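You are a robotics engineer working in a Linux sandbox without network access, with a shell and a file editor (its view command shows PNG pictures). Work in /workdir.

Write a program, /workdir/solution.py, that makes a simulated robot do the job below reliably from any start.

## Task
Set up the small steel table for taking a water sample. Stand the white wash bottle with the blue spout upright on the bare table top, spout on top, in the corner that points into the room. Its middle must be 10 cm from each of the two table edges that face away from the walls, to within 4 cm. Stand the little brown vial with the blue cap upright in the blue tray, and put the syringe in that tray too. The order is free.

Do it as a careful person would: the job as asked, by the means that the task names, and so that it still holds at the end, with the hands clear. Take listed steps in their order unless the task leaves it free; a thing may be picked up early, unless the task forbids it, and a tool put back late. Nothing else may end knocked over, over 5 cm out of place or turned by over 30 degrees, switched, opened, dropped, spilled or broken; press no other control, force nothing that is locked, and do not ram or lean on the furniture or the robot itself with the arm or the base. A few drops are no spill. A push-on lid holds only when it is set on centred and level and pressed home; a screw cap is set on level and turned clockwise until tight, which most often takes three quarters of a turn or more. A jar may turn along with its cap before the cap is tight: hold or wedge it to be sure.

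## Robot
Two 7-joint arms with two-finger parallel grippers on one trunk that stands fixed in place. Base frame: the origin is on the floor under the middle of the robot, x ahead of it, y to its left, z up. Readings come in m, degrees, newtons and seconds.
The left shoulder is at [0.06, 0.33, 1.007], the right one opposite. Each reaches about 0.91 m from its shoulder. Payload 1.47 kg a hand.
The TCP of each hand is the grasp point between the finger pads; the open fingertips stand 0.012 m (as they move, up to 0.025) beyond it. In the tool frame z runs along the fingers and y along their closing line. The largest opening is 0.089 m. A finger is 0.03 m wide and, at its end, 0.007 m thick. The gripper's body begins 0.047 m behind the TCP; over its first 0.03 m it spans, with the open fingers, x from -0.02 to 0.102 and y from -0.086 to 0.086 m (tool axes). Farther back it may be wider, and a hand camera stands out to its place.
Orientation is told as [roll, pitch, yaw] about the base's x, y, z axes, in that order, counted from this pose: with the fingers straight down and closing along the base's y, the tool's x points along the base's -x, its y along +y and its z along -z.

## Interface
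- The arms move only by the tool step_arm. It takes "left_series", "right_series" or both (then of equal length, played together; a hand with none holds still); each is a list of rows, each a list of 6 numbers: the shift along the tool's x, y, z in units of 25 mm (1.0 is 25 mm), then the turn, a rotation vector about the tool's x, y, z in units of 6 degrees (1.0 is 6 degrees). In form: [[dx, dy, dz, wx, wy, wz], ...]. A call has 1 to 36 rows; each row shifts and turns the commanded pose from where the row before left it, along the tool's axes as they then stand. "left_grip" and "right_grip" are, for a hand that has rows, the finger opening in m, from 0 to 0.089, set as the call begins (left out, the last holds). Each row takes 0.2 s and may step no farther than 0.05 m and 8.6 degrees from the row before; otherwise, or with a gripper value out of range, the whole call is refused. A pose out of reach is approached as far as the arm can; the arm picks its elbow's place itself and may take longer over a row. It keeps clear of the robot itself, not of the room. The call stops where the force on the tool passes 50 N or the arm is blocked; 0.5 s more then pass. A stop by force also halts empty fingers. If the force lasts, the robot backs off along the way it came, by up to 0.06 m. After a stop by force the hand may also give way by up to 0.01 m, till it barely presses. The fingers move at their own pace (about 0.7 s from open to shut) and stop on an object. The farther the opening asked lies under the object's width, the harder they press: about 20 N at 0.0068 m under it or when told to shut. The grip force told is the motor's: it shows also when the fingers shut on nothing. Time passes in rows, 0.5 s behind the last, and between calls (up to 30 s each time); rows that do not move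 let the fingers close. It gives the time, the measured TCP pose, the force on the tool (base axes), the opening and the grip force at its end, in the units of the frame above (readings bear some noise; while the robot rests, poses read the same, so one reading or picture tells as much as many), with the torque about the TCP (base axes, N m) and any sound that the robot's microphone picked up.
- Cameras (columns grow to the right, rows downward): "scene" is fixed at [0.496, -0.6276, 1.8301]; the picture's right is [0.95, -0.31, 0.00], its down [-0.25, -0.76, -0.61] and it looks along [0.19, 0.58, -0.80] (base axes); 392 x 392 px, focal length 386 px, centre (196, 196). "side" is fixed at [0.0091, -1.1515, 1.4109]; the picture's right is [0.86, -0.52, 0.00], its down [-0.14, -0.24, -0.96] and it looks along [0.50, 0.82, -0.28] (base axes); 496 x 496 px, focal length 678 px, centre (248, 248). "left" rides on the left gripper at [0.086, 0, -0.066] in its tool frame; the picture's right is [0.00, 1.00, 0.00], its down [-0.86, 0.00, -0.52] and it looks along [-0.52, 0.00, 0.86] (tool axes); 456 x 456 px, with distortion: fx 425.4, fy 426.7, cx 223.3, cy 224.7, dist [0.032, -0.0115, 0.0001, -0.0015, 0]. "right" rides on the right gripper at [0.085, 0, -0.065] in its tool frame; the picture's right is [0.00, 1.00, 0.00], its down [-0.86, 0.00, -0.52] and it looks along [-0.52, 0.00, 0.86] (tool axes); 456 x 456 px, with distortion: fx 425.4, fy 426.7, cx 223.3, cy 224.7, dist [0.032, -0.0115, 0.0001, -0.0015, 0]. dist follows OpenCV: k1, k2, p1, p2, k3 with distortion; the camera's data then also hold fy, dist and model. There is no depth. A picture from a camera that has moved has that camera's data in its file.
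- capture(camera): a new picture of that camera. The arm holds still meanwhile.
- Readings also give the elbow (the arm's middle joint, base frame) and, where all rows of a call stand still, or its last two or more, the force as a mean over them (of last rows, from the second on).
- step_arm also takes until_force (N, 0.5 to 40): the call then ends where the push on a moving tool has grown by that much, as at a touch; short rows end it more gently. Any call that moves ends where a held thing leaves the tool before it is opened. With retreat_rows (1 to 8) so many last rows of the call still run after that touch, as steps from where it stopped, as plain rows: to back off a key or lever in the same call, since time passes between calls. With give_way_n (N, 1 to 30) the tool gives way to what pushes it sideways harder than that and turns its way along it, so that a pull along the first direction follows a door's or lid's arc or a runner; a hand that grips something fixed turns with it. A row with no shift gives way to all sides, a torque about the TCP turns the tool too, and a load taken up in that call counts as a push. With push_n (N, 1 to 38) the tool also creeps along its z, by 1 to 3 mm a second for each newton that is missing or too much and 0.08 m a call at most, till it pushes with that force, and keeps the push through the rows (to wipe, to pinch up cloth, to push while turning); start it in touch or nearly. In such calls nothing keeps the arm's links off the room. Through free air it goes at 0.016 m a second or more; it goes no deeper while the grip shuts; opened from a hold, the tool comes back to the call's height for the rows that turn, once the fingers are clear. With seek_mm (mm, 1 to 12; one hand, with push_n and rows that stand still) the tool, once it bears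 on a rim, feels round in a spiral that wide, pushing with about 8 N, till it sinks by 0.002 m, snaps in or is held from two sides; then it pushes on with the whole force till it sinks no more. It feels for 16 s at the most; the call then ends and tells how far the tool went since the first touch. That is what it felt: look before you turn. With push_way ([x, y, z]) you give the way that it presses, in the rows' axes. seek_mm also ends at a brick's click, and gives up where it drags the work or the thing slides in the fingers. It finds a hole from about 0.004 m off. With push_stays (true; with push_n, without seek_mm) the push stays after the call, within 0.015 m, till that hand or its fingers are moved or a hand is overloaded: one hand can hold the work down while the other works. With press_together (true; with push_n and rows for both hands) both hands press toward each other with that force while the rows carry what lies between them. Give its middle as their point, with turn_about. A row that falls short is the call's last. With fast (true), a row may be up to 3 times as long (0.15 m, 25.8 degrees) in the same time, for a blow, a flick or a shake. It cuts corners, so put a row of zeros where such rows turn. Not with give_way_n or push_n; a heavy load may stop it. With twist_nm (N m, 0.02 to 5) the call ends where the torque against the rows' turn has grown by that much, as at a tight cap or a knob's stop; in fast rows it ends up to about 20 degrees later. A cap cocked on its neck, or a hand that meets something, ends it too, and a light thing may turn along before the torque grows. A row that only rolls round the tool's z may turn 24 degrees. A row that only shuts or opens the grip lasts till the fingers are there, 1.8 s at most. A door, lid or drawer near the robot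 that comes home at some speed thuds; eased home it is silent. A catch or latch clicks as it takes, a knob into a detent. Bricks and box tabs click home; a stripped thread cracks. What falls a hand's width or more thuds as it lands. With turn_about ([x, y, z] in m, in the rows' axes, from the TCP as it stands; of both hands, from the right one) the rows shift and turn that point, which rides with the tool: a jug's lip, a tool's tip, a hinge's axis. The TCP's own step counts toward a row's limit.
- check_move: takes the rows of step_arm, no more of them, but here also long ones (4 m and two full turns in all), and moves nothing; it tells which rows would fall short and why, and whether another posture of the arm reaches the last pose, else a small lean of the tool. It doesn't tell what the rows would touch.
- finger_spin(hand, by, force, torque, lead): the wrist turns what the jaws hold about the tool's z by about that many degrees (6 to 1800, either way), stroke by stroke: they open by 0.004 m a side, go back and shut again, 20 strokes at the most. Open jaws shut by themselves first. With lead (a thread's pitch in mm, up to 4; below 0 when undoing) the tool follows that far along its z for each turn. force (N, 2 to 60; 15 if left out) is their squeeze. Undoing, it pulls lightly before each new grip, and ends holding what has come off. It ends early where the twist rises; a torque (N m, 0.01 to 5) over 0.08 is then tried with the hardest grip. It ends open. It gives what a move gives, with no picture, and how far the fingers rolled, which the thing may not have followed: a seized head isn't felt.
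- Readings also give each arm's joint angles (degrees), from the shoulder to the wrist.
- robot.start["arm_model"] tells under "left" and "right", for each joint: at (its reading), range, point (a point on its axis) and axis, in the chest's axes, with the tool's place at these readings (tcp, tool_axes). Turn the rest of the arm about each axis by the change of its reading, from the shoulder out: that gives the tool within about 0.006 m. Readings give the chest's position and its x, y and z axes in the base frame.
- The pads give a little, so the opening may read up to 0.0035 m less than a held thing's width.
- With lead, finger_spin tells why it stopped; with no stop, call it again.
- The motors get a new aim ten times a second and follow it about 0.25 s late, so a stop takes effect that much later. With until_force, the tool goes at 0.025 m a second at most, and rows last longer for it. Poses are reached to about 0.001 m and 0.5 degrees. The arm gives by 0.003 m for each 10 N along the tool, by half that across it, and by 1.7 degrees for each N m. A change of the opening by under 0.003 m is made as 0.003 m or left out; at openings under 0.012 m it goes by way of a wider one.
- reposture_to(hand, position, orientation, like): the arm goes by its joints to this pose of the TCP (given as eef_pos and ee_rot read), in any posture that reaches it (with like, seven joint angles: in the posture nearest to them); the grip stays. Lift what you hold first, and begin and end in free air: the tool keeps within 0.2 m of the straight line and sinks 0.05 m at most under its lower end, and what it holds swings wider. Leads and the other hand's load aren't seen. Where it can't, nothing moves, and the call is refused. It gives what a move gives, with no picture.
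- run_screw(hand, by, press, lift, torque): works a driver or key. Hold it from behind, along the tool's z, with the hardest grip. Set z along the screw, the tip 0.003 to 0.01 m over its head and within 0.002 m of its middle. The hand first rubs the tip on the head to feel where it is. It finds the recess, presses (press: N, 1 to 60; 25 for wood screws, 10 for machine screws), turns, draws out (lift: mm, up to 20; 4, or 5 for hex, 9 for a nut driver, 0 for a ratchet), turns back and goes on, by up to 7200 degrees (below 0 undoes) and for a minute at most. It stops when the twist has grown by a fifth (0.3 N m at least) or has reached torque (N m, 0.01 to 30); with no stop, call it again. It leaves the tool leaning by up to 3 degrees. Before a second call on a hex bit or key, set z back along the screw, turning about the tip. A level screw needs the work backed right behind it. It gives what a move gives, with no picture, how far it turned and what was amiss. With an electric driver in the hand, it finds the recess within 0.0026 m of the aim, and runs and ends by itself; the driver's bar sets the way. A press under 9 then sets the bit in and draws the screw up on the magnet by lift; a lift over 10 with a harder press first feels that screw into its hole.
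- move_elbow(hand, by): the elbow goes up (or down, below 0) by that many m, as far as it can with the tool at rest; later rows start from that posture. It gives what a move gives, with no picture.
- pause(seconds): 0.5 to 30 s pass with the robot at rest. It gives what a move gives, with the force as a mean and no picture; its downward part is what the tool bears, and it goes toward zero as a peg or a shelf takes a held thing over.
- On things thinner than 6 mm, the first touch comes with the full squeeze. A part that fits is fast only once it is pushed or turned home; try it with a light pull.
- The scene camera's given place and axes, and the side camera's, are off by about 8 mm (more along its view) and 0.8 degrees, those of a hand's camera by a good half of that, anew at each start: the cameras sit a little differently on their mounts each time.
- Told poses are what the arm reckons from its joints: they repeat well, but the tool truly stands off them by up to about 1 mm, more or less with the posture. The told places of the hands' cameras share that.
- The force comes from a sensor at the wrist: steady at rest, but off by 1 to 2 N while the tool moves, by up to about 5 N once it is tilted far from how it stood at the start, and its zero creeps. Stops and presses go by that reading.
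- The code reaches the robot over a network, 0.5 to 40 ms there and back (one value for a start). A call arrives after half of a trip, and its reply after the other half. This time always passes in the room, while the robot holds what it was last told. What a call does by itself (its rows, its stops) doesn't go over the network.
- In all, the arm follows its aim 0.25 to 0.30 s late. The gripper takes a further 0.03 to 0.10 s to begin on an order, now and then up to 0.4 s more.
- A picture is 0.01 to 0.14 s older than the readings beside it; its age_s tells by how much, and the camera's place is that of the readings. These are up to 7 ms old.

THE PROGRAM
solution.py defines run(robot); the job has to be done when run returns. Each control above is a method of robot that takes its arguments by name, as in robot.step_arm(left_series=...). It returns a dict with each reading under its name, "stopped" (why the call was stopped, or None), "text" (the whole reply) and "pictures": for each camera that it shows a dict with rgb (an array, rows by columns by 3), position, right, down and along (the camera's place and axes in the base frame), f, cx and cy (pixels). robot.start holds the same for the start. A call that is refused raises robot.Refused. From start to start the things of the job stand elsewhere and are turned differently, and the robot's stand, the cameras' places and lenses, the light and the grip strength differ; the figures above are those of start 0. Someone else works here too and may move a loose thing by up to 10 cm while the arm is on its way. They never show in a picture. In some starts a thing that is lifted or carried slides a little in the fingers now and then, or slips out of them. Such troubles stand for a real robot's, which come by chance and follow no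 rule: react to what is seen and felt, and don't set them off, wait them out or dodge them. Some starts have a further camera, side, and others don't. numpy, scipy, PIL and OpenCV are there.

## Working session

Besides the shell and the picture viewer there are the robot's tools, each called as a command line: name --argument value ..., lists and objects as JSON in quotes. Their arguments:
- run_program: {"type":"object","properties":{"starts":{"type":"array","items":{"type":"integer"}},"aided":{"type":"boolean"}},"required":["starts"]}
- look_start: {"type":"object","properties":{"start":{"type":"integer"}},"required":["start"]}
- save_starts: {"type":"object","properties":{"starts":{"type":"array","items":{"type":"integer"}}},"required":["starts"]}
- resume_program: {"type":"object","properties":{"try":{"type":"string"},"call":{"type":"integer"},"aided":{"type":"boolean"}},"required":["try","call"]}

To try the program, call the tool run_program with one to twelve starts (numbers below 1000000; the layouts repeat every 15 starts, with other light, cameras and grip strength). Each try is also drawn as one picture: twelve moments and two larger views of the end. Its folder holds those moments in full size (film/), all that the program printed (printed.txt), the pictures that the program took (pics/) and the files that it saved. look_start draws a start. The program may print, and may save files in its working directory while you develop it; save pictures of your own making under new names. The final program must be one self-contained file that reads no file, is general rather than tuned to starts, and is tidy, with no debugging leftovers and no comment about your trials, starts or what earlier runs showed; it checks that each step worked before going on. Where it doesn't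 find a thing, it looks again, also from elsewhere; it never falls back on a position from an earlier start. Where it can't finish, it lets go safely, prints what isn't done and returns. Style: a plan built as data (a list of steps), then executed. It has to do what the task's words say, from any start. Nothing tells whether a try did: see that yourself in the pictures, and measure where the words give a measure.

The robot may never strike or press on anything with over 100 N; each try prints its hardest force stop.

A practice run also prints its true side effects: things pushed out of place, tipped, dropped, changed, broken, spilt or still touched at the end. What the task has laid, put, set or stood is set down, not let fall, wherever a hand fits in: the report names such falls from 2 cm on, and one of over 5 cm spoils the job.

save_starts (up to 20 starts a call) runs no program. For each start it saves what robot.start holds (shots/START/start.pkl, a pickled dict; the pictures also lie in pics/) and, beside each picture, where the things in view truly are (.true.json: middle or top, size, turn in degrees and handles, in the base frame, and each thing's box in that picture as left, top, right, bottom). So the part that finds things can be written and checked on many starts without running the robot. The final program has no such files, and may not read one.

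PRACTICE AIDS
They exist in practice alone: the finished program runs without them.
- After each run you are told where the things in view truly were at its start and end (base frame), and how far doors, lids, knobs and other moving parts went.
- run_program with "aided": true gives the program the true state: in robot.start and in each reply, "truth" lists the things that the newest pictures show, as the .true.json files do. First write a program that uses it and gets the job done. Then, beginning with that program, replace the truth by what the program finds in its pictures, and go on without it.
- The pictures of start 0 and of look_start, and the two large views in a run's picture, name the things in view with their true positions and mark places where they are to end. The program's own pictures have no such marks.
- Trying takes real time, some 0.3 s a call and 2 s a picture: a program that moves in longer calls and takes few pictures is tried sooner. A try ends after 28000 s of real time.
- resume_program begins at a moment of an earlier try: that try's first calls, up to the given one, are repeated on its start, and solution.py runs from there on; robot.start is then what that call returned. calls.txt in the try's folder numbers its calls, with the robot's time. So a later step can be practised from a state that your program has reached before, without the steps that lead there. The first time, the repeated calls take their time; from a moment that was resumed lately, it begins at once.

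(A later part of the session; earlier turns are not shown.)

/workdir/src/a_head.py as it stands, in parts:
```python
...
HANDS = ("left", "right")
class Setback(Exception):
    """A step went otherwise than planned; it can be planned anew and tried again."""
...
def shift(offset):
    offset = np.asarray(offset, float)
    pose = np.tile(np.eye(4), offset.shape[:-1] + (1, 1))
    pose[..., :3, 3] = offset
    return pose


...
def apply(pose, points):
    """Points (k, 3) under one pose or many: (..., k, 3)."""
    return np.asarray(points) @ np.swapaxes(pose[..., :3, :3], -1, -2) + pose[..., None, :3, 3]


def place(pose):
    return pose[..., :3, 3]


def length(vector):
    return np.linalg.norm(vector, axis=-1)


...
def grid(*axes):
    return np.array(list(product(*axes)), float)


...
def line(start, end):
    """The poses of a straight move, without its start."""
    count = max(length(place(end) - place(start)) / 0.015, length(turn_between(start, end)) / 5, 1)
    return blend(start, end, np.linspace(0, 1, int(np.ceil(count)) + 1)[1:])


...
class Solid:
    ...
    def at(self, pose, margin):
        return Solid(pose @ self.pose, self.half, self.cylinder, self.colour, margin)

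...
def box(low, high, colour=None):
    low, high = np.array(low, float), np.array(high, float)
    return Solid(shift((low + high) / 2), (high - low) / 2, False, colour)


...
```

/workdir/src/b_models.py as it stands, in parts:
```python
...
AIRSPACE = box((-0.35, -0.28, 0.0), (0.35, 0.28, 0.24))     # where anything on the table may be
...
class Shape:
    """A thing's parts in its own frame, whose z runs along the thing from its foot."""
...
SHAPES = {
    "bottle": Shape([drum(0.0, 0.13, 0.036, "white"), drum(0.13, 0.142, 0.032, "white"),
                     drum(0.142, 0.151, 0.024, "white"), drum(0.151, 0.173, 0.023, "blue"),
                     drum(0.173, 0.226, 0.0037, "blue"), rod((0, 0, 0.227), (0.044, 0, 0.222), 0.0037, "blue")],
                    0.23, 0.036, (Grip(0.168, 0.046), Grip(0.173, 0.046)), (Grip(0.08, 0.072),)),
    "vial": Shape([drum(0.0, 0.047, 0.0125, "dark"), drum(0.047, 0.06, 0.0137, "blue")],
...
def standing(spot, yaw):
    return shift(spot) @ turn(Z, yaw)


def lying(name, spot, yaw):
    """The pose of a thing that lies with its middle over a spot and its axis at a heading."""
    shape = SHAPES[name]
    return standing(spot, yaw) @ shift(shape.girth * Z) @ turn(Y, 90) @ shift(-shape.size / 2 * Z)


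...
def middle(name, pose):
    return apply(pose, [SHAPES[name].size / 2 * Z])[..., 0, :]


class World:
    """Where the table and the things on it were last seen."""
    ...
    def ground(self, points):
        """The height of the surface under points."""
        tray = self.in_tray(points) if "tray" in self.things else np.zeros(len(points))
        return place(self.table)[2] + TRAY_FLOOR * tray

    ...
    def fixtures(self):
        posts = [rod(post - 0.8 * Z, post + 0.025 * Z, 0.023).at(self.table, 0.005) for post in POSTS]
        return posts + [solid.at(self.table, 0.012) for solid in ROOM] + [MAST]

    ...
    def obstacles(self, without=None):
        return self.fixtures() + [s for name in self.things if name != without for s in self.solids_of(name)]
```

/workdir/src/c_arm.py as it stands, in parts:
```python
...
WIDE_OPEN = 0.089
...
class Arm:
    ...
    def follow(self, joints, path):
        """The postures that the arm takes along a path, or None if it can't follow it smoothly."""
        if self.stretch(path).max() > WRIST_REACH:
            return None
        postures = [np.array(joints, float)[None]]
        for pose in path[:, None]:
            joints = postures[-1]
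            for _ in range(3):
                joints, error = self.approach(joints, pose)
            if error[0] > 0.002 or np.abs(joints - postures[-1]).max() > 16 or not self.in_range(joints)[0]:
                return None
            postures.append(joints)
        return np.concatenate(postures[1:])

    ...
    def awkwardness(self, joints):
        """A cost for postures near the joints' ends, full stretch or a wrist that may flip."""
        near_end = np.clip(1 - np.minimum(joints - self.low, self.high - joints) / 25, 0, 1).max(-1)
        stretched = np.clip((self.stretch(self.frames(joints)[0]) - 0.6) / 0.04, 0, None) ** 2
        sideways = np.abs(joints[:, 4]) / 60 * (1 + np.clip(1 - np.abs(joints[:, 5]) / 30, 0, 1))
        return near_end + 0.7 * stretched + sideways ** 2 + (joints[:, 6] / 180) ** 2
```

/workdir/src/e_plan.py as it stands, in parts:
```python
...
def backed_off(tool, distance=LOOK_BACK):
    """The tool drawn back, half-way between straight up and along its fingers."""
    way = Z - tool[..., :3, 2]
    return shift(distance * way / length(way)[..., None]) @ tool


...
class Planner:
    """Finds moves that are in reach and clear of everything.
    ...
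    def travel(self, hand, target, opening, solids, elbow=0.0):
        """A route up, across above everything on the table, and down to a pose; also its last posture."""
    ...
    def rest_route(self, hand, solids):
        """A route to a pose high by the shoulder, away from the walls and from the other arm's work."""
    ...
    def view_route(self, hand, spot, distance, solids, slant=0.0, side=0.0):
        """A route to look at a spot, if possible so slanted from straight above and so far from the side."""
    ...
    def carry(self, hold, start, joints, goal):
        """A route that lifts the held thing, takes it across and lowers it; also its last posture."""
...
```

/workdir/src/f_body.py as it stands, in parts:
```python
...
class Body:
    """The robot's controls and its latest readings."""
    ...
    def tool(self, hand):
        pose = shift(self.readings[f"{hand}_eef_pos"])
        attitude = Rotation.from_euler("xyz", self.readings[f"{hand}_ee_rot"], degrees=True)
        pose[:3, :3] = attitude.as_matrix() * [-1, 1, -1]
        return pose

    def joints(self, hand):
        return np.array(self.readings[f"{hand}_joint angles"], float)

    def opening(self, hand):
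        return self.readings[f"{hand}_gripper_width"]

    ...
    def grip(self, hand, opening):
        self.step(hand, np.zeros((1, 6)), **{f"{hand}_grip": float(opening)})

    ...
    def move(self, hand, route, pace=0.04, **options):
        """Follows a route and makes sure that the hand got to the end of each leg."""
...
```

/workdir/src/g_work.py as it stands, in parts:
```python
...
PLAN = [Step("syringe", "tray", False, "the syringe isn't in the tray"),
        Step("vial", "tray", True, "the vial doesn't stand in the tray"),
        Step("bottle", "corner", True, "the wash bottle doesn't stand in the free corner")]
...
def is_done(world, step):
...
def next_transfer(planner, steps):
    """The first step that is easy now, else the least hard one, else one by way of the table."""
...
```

```bash
cd /workdir; python3 - <<'E'
s=open('src/c_arm.py').read()
s=s.replace("np.abs(joints - postures[-1]).max() > 16","np.abs(joints - postures[-1]).max() > 11")
s=s.replace('''        sideways = np.abs(joints[:, 4]) / 60 * (1 + np.clip(1 - np.abs(joints[:, 5]) / 30, 0, 1))
        return near_end + 0.7 * stretched + sideways ** 2 + (joints[:, 6] / 180) ** 2''','''        straight = np.clip(1 - np.abs(joints[:, 5]) / 25, 0, 1)
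        sideways = np.abs(joints[:, 4]) / 60 * (1 + straight)
        return near_end + 0.7 * stretched + straight ** 2 + sideways ** 2 + (joints[:, 6] / 180) ** 2''')
open('src/c_arm.py','w').write(s)
E
cat > src/h_worker.py <<'E'
class Worker:
    """Carries the plan out, step by step, and checks each one."""

    def __init__(self, robot):
        self.body, self.world = Body(robot), World()
        self.planner = Planner(self.body, self.world)
        self.sight = Sight(self.body, self.world)

    def rest(self, hand):
        route = self.planner.rest_route(hand, self.world.obstacles())
        if route:
            self.body.move(hand, route)
        self.body.grip(hand, WIDE_OPEN)

    def survey(self):
        self.sight.find_table()
        for hand in HANDS:
            self.rest(hand)
        air = self.world.fixtures() + [AIRSPACE.at(self.world.table, 0.0)]
        self.sight.look("scene")
        for hand, xs in (("left", (-0.17,)), ("right", (0.17,))):
            for spot in apply(self.world.table, grid(xs, (-0.12, 0.14), [0])):
                route, _ = self.planner.view_route(hand, spot, 0.48, air)
                if route:
                    self.body.move(hand, route)
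                    self.sight.look(hand)
            self.rest(hand)

    def take(self, hold):
        body, world, hand, name = self.body, self.world, hold.hand, hold.name
        planned = world.things[name]

        def check(tolerance):
            self.sight.look(hand, "scene")
            if length(middle(name, world.things[name]) - middle(name, planned)) > tolerance:
                raise Setback(f"the {name} has been moved")

        body.grip(hand, hold.opening)
        route, _ = self.planner.travel(hand, backed_off(planned @ hold.grasp), hold.opening, world.obstacles(), hold.elbow)
        body.move(hand, route[:-1])
        check(0.015)
        body.move(hand, route[-1:], 0.03)
        check(0.015)
        planned = world.things[name]
        grasp = planned @ hold.grasp
        body.move(hand, [line(body.tool(hand), backed_off(grasp, 0.05))], 0.02)
        body.move(hand, [line(body.tool(hand), grasp)], 0.005, until_force=8.0)
        try:
            check(0.006)
            body.grip(hand, 0.0)
            if abs(body.opening(hand) - hold.width + 0.0015) > 0.004:
                raise Setback(f"the fingers didn't close on the {name}")
        except Setback:
            self.let_go(hold)
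            raise

    def let_go(self, hold):
        body, hand = self.body, hold.hand
        body.grip(hand, hold.opening)
        body.move(hand, [line(body.tool(hand), backed_off(body.tool(hand)))], 0.015)

    def deliver(self, hold, goal):
        body, hand = self.body, hold.hand
        route, _ = self.planner.carry(hold, body.tool(hand), body.joints(hand), goal)
        for leg in route[:2]:
            try:
                body.move(hand, [leg], 0.02)
            finally:
                self.sight.look(hand, "scene")
        end = route[2][-1]
        body.move(hand, [line(body.tool(hand), shift(0.015 * Z) @ end)], 0.015)
        body.follow(hand, line(body.tool(hand), shift(-0.008 * Z) @ end), 0.0015, until_force=3.0)
        print("   touch at", (place(body.tool(hand)) - place(end)).round(4))
        self.sight.look(hand)
        self.let_go(hold)
        self.sight.look(hand, "scene")

    def work(self, plan):
        self.survey()
        for _ in range(8):
            steps = [step for step in plan if not is_done(self.world, step)]
            if not steps:
                break
            step, where, transfer = next_transfer(self.planner, steps)
            hold = transfer.hold
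            print("TRANSFER", step.name, where, hold.hand, round(transfer.cost, 2), "tilt",
                  np.degrees(np.arccos(-(self.world.things[step.name] @ hold.grasp)[2, 2])).round())
            try:
                self.take(hold)
                self.deliver(hold, transfer.goal)
            except Setback as setback:
                print("SETBACK", setback)
                self.body.robot.pause(seconds=1.0)
                self.sight.look(hold.hand, "scene")
                self.let_go(hold)
                self.sight.look(hold.hand)
            self.rest(hold.hand)
            self.sight.look("scene")


E
cat > dev/aided_sight.py <<'E'
NAMES={'wash bottle':'bottle','sample vial':'vial','filter syringe':'syringe','blue parts tray':'tray','safety glasses':'glasses'}
class Sight:
    def __init__(s,body,world): s.body,s.world=body,world; s.last={}
    def take(s,truth):
        W=s.world
        for t in truth:
            n=NAMES.get(t['name'])
            if not n: continue
            c=np.array(t.get('centre',t.get('top')),float); key=(c.round(3).tolist(),t['yaw'],t.get('tilt'))
            if s.last.get(n)!=key: print('      truth',n,*key,t.get('foot_top_z')); s.last[n]=key
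            f=np.r_[c[:2],0.85]
            if n=='glasses': W.things[n]=standing(f,t['yaw']+180); continue
            if n=='tray': W.things[n]=standing(f,t['yaw']); continue
            f[2]=W.ground([c])[0]
            if n=='syringe' or t['tilt']>45: W.things[n]=lying(n,f,t['yaw'])
            else: W.things[n]=standing(f,t['yaw'])
    def find_table(s):
        T=s.body.robot.start['truth']
        for cam in ['scene','side',None]:
            t=[t for t in T if t['name']=='service table']
            if t: s.world.table=standing(t[0]['top'],t[0]['yaw']+180); break
            b=[t for t in T if 'flush' in t['name']]
            if b: s.world.table=standing([b[0]['centre'][0]+0.352,b[0]['centre'][1]-0.455,0.85],-45); break
            T=s.body.robot.capture(camera=cam)['truth']
        s.take(s.body.robot.start['truth'])
    def look(s,*cams):
        for c in cams: s.take(s.body.robot.capture(camera=c)['truth'])
SHAPES['glasses']=Shape([box((-0.08,-0.08,0),(-0.06,0.06,0.045)),box((0.06,-0.08,0),(0.08,0.06,0.045)),box((-0.07,0.05,0),(0.07,0.085,0.045))])
def run(robot):
    Worker(robot).work(PLAN)
E
cat > dev/logtail.py <<'E'

# ---- dev logging
import pickle as _pk, traceback as _tb, time as _tm
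class _Spy:
    def __init__(s,r): s.r=r; s.start=r.start; s.Refused=r.Refused; s.log=[('start',None,r.start)]; s.n=0; s.state=r.start
    def __getattr__(s,name):
        def f(**kw):
            s.n+=1
            out=getattr(s.r,name)(**kw)
            if name=='capture':
                out=dict(out); out['state']={k:v for k,v in s.state.items() if k not in('pictures','truth','text','arm_model')}; out['call']=s.n
                s.log.append((name,kw,out))
            elif name!='check_move':
                s.state=out
                h=kw.get('hand') or ('left' if 'left_series' in kw else 'right')
                s.log.append((name,{k:v for k,v in kw.items()},{k:v for k,v in out.items() if k not in ('pictures',)}))
                if name=='step_arm' and (h+'_grip' in kw or 'until_force' in kw) or out['stopped']:
                    print(f"    #{s.n} t{out['time']} {h} {({k:v for k,v in kw.items() if 'series' not in k and k not in ('like','position','orientation')})} w {out[h+'_gripper_width']} g {out[h+'_finger_force']} F {out[h+'_wrist_force']} {out['stopped'] or ''} {out.get('sound','')}")
            return out
        return f
_run=run
def run(robot):
    spy=_Spy(robot); t=_tm.time()
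    try: _run(spy)
    except Exception: _tb.print_exc(file=__import__('sys').stdout)
    finally: _pk.dump(spy.log,open('log.pkl','wb'))
    print('\n'*400+'real',round(_tm.time()-t)) if False else print('real',round(_tm.time()-t))
E
cat > dev/build.sh <<'E'
#!/bin/bash
cd /workdir
case $1 in
aided) cat src/a_head.py src/b_models.py src/c_arm.py src/e_plan.py src/f_body.py src/g_work.py src/h_worker.py dev/aided_sight.py dev/logtail.py > solution.py;;
dev) cat src/*.py dev/logtail.py > solution.py;;
final) cat src/*.py > solution.py;;
esac
python3 -m py_compile solution.py
E
chmod +x dev/build.sh; dev/build.sh aided
```

```text
(no output)
```

run_program --starts '[0]' --aided true

```text
start 0: the program ran to its end; ended at 135 s after 117 calls; force stops 0; side effects: none; picture: runs/006_start0/film.png
truly, at the start (base frame, m): sample vial middle [0.616, -0.151, 0.88], turned 45.0 degrees; blue parts tray top [0.816, -0.033, 0.854], turned 48.0 degrees; filter syringe middle [0.575, 0.06, 0.861], turned 74.0 degrees; wash bottle middle [0.645, -0.225, 0.965], turned -37.0 degrees; service table top [0.785, -0.064, 0.85], turned 135.0 degrees; water polisher flush button middle [0.433, 0.391, 1.06], slid to -0.0 (shut 0.0, open 0.003); water polisher power switch middle [0.346, 0.473, 1.06], turned to 90.0 degrees (shut 0.0, open 90.0)
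truly, at the end (base frame, m): sample vial middle [0.79, -0.011, 0.884], turned 47.0 degrees; blue parts tray top [0.816, -0.033, 0.854], turned 48.0 degrees; filter syringe middle [0.79, -0.062, 0.865], turned 0.0 degrees; wash bottle middle [0.482, -0.015, 0.965], turned -15.0 degrees; service table top [0.785, -0.064, 0.85], turned 135.0 degrees; water polisher flush button middle [0.433, 0.391, 1.06], slid to -0.0 (shut 0.0, open 0.003); water polisher power switch middle [0.346, 0.473, 1.06], turned to 90.0 degrees (shut 0.0, open 90.0); water polisher feed valve middle [0.341, 0.44, 0.951], turned to 90.0 degrees (shut 0.0, open 90.0)
truly, parts that move: water polisher flush button slides from 0 (shut) to 3 (open) mm: -0 at the start, -0 to -0 on the way, -0 at the end; water polisher power switch turns from 0 (shut) to 90 (open) degrees: 90 at the start, 90 to 90 on the way, 90 at the end; water polisher feed valve turns from 0 (shut) to 90 (open) degrees: 90 at the start, 90 to 90 on the way, 90 at the end
syringe [0.79, -0.062, 0.952] 0.0 0 [0.941, 0.963]
    #44 t54.3 right {'until_force': 3.0} w 0.016 g 19.8 F [-0.3, -0.4, 0.7] stopped in row 14 (right hand): the force on the tool changed by as much as was asked; the commanded pose now lies on the row's line, as far along as the tool got 
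   touch at [ 0.0006  0.0001 -0.0001]
      truth syringe [0.79, -0.062, 0.865] 0.0 0 [0.854, 0.876]
    #46 t55.5 right {'right_grip': 0.046} w 0.0461 g 0.1 F [0.1, -0.4, -0.1]  
    #53 t65.2 right {'right_grip': 0.089} w 0.0887 g 0.1 F [-0.3, 0.3, -0.1]  
TRANSFER vial tray left 2.16 tilt 30.0
    #55 t67.9 left {'left_grip': 0.056999999999999995} w 0.0568 g 0.0 F [0.3, 0.3, 0.4]  
    #64 t79.3 left {'until_force': 8.0} w 0.0568 g 0.0 F [0.2, 0.4, 0.3]  
    #67 t80.5 left {'left_grip': 0.0} w 0.0264 g 20.4 F [0.2, 0.4, 0.1]  
      truth vial [0.615, -0.153, 0.971] 46.0 0 [0.941, 1.001]
      truth vial [0.79, -0.011, 0.971] 46.0 0 [0.941, 1.001]
    #75 t91.8 left {'until_force': 3.0} w 0.0264 g 19.6 F [0.5, 0.6, 1.0] stopped in row 16 (left hand): the force on the tool changed by as much as was asked; the commanded pose now lies on the row's line, as far along as the tool got 
   touch at [-0.0002  0.0005 -0.001 ]
      truth vial [0.79, -0.011, 0.884] 46.0 0 [0.854, 0.914]
    #77 t92.9 left {'left_grip': 0.056999999999999995} w 0.0571 g 0.0 F [0.4, 0.7, 0.3]  
      truth vial [0.79, -0.011, 0.884] 47.0 0 [0.854, 0.914]
    #84 t102.6 left {'left_grip': 0.089} w 0.0887 g 0.1 F [0.1, 0.3, 0.0]  
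TRANSFER bottle corner right 0.48 tilt 70.0
    #86 t104.9 right {'right_grip': 0.076} w 0.076 g 0.1 F [-0.1, 0.0, -0.3]  
    #96 t115.0 right {'until_force': 8.0} w 0.076 g 0.0 F [0.0, 0.0, 0.7]  
    #99 t116.8 right {'right_grip': 0.0} w 0.0452 g 19.7 F [-0.3, 0.2, 0.6]  
      truth bottle [0.645, -0.227, 0.979] -36.0 1 [0.863, 1.094]
      truth bottle [0.483, -0.016, 0.981] -15.0 1 [0.865, 1.096]
    #106 t124.8 right {'until_force': 3.0} w 0.0452 g 20.3 F [-0.2, -0.3, -3.2] stopped in row 14 (right hand): the force on the tool changed by as much as was asked; the commanded pose now lies on the row's line, as far along as the tool got 
   touch at [ 0.0007 -0.0001  0.    ]
      truth bottle [0.483, -0.016, 0.965] -15.0 1 [0.85, 1.081]
    #108 t126.0 right {'right_grip': 0.076} w 0.076 g 0.1 F [-0.3, -0.1, 0.2]  
      truth bottle [0.482, -0.015, 0.965] -15.0 0 [0.85, 1.08]
    #116 t134.7 right {'right_grip': 0.089} w 0.0887 g 0.0 F [0.1, -0.1, -0.1]  
real 219
```

```bash
cd /workdir && wc -l src/*.py dev/*.py && cat src/a_head.py src/b_models.py
```

```text
   155 src/a_head.py
   114 src/b_models.py
   144 src/c_arm.py
   326 src/e_plan.py
    93 src/f_body.py
    72 src/g_work.py
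   100 src/h_worker.py
   903 dev/_cat.py
    30 dev/aided_sight.py
    51 dev/armcheck.py
    14 dev/dbg.py
    37 dev/fake.py
    50 dev/geo.py
    32 dev/iktest.py
    27 dev/logtail.py
    17 dev/mont.py
    29 dev/plantest.py
    29 dev/probe_base.py
  2223 total
"""Set up the steel table for a water sample.

The wash bottle goes to the table's free corner, the vial and the syringe into the blue tray.
Things are found by fitting their shapes to camera pictures. Every move is rehearsed on a model of
the arms and the room before it is made, and checked by sight and feel afterwards.
Lengths are in m and angles in degrees; a pose is a 4 x 4 matrix in the base frame.
"""
from collections import deque, namedtuple
from dataclasses import dataclass
from functools import cached_property
from itertools import islice, product

import cv2
import numpy as np
from scipy.optimize import minimize
from scipy.spatial.distance import cdist
from scipy.spatial.transform import Rotation

X, Y, Z = np.eye(3)
HANDS = ("left", "right")


class Setback(Exception):
    """A step went otherwise than planned; it can be planned anew and tried again."""


class NoWay(Exception):
    """No safe way was found as things stand."""


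# ------------------------------------------------------------------------------------------------
# Geometry
# ------------------------------------------------------------------------------------------------

def shift(offset):
    offset = np.asarray(offset, float)
    pose = np.tile(np.eye(4), offset.shape[:-1] + (1, 1))
    pose[..., :3, 3] = offset
    return pose


def turn(axis, degrees):
    angle = np.radians(np.asarray(degrees, float))[..., None, None]
    cross = np.cross(np.eye(3), axis)
    pose = np.tile(np.eye(4), angle.shape[:-2] + (1, 1))
    pose[..., :3, :3] += np.sin(angle) * cross + (1 - np.cos(angle)) * (cross @ cross)
    return pose


def apply(pose, points):
    """Points (k, 3) under one pose or many: (..., k, 3)."""
    return np.asarray(points) @ np.swapaxes(pose[..., :3, :3], -1, -2) + pose[..., None, :3, 3]


def place(pose):
    return pose[..., :3, 3]


def length(vector):
    return np.linalg.norm(vector, axis=-1)


def heading(vector):
    return np.degrees(np.arctan2(vector[..., 1], vector[..., 0]))


def grid(*axes):
    return np.array(list(product(*axes)), float)


def span(low, high, step):
    """Evenly spaced values from low to high, no more than a step apart."""
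    return np.linspace(low, high, int(np.ceil(max(high - low, 0) / step - 1e-6)) + 1)


def turn_between(start, end):
    """The rotation vector from one pose to another, in the first one's axes."""
    return Rotation.from_matrix(start[:3, :3].T @ end[:3, :3]).as_rotvec(degrees=True)


def blend(start, end, part):
    """The pose, or poses, so far along the straight way from start to end."""
    part = np.asarray(part, float)[..., None]
    pose = shift(place(start) + part * (place(end) - place(start)))
    rotation = Rotation.from_rotvec(part * turn_between(start, end), degrees=True)
    pose[..., :3, :3] = start[:3, :3] @ rotation.as_matrix()
    return pose


def line(start, end):
    """The poses of a straight move, without its start."""
    count = max(length(place(end) - place(start)) / 0.015, length(turn_between(start, end)) / 5, 1)
    return blend(start, end, np.linspace(0, 1, int(np.ceil(count)) + 1)[1:])


@dataclass
class Solid:
    """A box, or a cylinder along its z, that is to be given a margin of room."""
    pose: np.ndarray
    half: np.ndarray
    cylinder: bool = False
    colour: str = None
    margin: float = 0.0

    def at(self, pose, margin):
        return Solid(pose @ self.pose, self.half, self.cylinder, self.colour, margin)

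    def distance(self, points):
        local = np.abs((points - place(self.pose)) @ self.pose[:3, :3])
        if self.cylinder:
            out = [np.hypot(local[..., 0], local[..., 1]) - self.half[0], local[..., 2] - self.half[2]]
        else:
            out = [local[..., i] - self.half[i] for i in range(3)]
        outside = np.sqrt(sum(np.maximum(side, 0) ** 2 for side in out))
        return outside + np.minimum(np.maximum.reduce(out), 0) - self.margin


def box(low, high, colour=None):
    low, high = np.array(low, float), np.array(high, float)
    return Solid(shift((low + high) / 2), (high - low) / 2, False, colour)


def rod(start, end, radius, colour=None):
    start, end = np.array(start, float), np.array(end, float)
    way = end - start
    pose = shift((start + end) / 2) @ turn(Z, heading(way)) @ turn(Y, np.degrees(np.arccos(way[2] / length(way))))
    return Solid(pose, np.array([radius, radius, length(way) / 2]), True, colour)


def drum(bottom, top, radius, colour=None):
    return rod(bottom * Z, top * Z, radius, colour)


def balls_in(low, high, radius):
    """Balls (x, y, z, radius) that fill a box."""
    return grid(*(span(a + radius, b - radius, 1.8 * radius) for a, b in zip(low, high)), [radius])


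def balls_along(start, end, radius):
    start, end = np.array(start, float), np.array(end, float)
    parts = span(0, 1, 1.2 * radius / max(length(end - start), 1e-6))[:, None]
    return np.c_[start + parts * (end - start), np.full(len(parts), radius)]


def clearance(centres, radii, solids):
    """The least room between balls (..., k, 3) and solids: (...). Far solids are passed over."""
    room = np.full(centres.shape[:-2], 0.2)
    if centres.size:
        low, high = centres.reshape(-1, 3).min(0), centres.reshape(-1, 3).max(0)
        for solid in solids:
            if solid.distance((low + high) / 2) < length(high - low) / 2 + np.max(radii) + 0.05:
                room = np.minimum(room, (solid.distance(centres) - radii).min(-1))
    return room


# ------------------------------------------------------------------------------------------------
# The shapes of the furniture and the things
# ------------------------------------------------------------------------------------------------

# The table's frame lies in the middle of its top: x along the long side towards one wall, y towards
# the other. So the corner that points into the room is the one at -x, -y.
TABLE_HEIGHT = 0.85
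TABLE_HALF = np.array([0.35, 0.28, 0.0])
TABLE_TOP = box((-0.35, -0.28, -0.04), (0.35, 0.28, 0.0))
POSTS = grid((-0.35, 0.35), (-0.28, 0.28), [0.0])
ROOM = [box((-2.0, 0.37, -1.0), (1.0, 1.0, 2.0)),           # back wall
        box((0.51, -2.0, -1.0), (1.0, 1.0, 2.0)),           # side wall
        box((-2.0, 0.075, -0.02), (-0.485, 0.4, 0.56)),     # water polisher
        box((-2.0, 0.035, 0.03), (-0.54, 0.1, 0.37)),       # its controls and handle
        box((-2.0, 0.2, -1.0), (-0.485, 0.4, 2.0))]         # its pipes
MAST = rod((-0.07, 0, 0.7), (-0.07, 0, 2.0), 0.04)          # the robot's own, in the base frame
AIRSPACE = box((-0.35, -0.28, 0.0), (0.35, 0.28, 0.24))     # where anything on the table may be
BOTTLE_SPOT = np.array([0.10, 0.10, 0.0]) - TABLE_HALF

TRAY_HALF = np.array([0.15, 0.10, 0.0])
TRAY_FLOOR = 0.004
TRAY_HEIGHT = 0.07

# A grip: where along a thing's axis it is taken, and its width there.
Grip = namedtuple("Grip", "along width")


@dataclass
class Shape:
    """A thing's parts in its own frame, whose z runs along the thing from its foot."""
    parts: list
    size: float = 0.0              # along z
    girth: float = 0.0             # the height of its axis when it lies
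    standing_grips: tuple = ()
    lying_grips: tuple = ()

    @cached_property
    def balls(self):
        ends = [(apply(part.pose, [-part.half[2] * Z, part.half[2] * Z]), part.half[:2].max()) for part in self.parts]
        rings = []
        for part, ((start, end), radius) in zip(self.parts, ends):
            rim = apply(turn(Z, np.arange(0, 360, 45)), [X * max(radius - 0.004, 0)])[:, 0] @ part.pose[:3, :3].T
            rings += [balls_along(start + offset, end + offset, 0.01) * [1, 1, 1, 0.4] for offset in rim]
        return np.unique(np.concatenate(rings).round(4), axis=0)


SHAPES = {
    "bottle": Shape([drum(0.0, 0.13, 0.036, "white"), drum(0.13, 0.142, 0.032, "white"),
                     drum(0.142, 0.151, 0.024, "white"), drum(0.151, 0.173, 0.023, "blue"),
                     drum(0.173, 0.226, 0.0037, "blue"), rod((0, 0, 0.227), (0.044, 0, 0.222), 0.0037, "blue")],
                    0.23, 0.036, (Grip(0.168, 0.046), Grip(0.173, 0.046)), (Grip(0.08, 0.072),)),
    "vial": Shape([drum(0.0, 0.047, 0.0125, "dark"), drum(0.047, 0.06, 0.0137, "blue")],
                  0.06, 0.013, (Grip(0.045, 0.027),), (Grip(0.042, 0.027),)),
    "syringe": Shape([box((-0.011, -0.011, 0.0), (0.011, 0.011, 0.012), "blue"), drum(0.012, 0.093, 0.008, "white"),
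                      box((-0.011, -0.016, 0.093), (0.011, 0.016, 0.097), "white"), drum(0.097, 0.117, 0.004, "white"),
                      box((-0.009, -0.009, 0.117), (0.009, 0.009, 0.12), "white")],
                     0.12, 0.011, (), (Grip(0.056, 0.016), Grip(0.04, 0.016), Grip(0.07, 0.016))),
    "tray": Shape([box((-0.15, -0.1, 0), (-0.143, 0.1, 0.07)), box((0.143, -0.1, 0), (0.15, 0.1, 0.07)),
                   box((-0.15, -0.1, 0), (0.15, -0.093, 0.07)), box((-0.15, 0.093, 0), (0.15, 0.1, 0.07))]),
    "glasses": Shape([box((-0.085, -0.09, 0), (0.085, 0.09, 0.055))]),
}


def standing(spot, yaw):
    return shift(spot) @ turn(Z, yaw)


def lying(name, spot, yaw):
    """The pose of a thing that lies with its middle over a spot and its axis at a heading."""
    shape = SHAPES[name]
    return standing(spot, yaw) @ shift(shape.girth * Z) @ turn(Y, 90) @ shift(-shape.size / 2 * Z)


def is_upright(pose):
    return pose[2, 2] > 0.9


def middle(name, pose):
    return apply(pose, [SHAPES[name].size / 2 * Z])[..., 0, :]


class World:
    """Where the table and the things on it were last seen."""

    def __init__(self):
        self.table = None
        self.things = {}

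    def in_tray(self, points, inset=0.0):
        local = apply(np.linalg.inv(self.things["tray"]), points)
        return (np.abs(local[..., :2]) < TRAY_HALF[:2] - inset).all(-1)

    def ground(self, points):
        """The height of the surface under points."""
        tray = self.in_tray(points) if "tray" in self.things else np.zeros(len(points))
        return place(self.table)[2] + TRAY_FLOOR * tray

    def surfaces(self):
        solids = [TABLE_TOP.at(self.table, 0.001)]
        if "tray" in self.things:
            solids.append(box(-TRAY_HALF, TRAY_HALF + TRAY_FLOOR * Z).at(self.things["tray"], 0.001))
        return solids

    def fixtures(self):
        posts = [rod(post - 0.8 * Z, post + 0.025 * Z, 0.023).at(self.table, 0.005) for post in POSTS]
        return posts + [solid.at(self.table, 0.012) for solid in ROOM] + [MAST]

    def solids_of(self, name, margin=0.005):
        return [part.at(self.things[name], margin) for part in SHAPES[name].parts]

    def obstacles(self, without=None):
        return self.fixtures() + [s for name in self.things if name != without for s in self.solids_of(name)]
```

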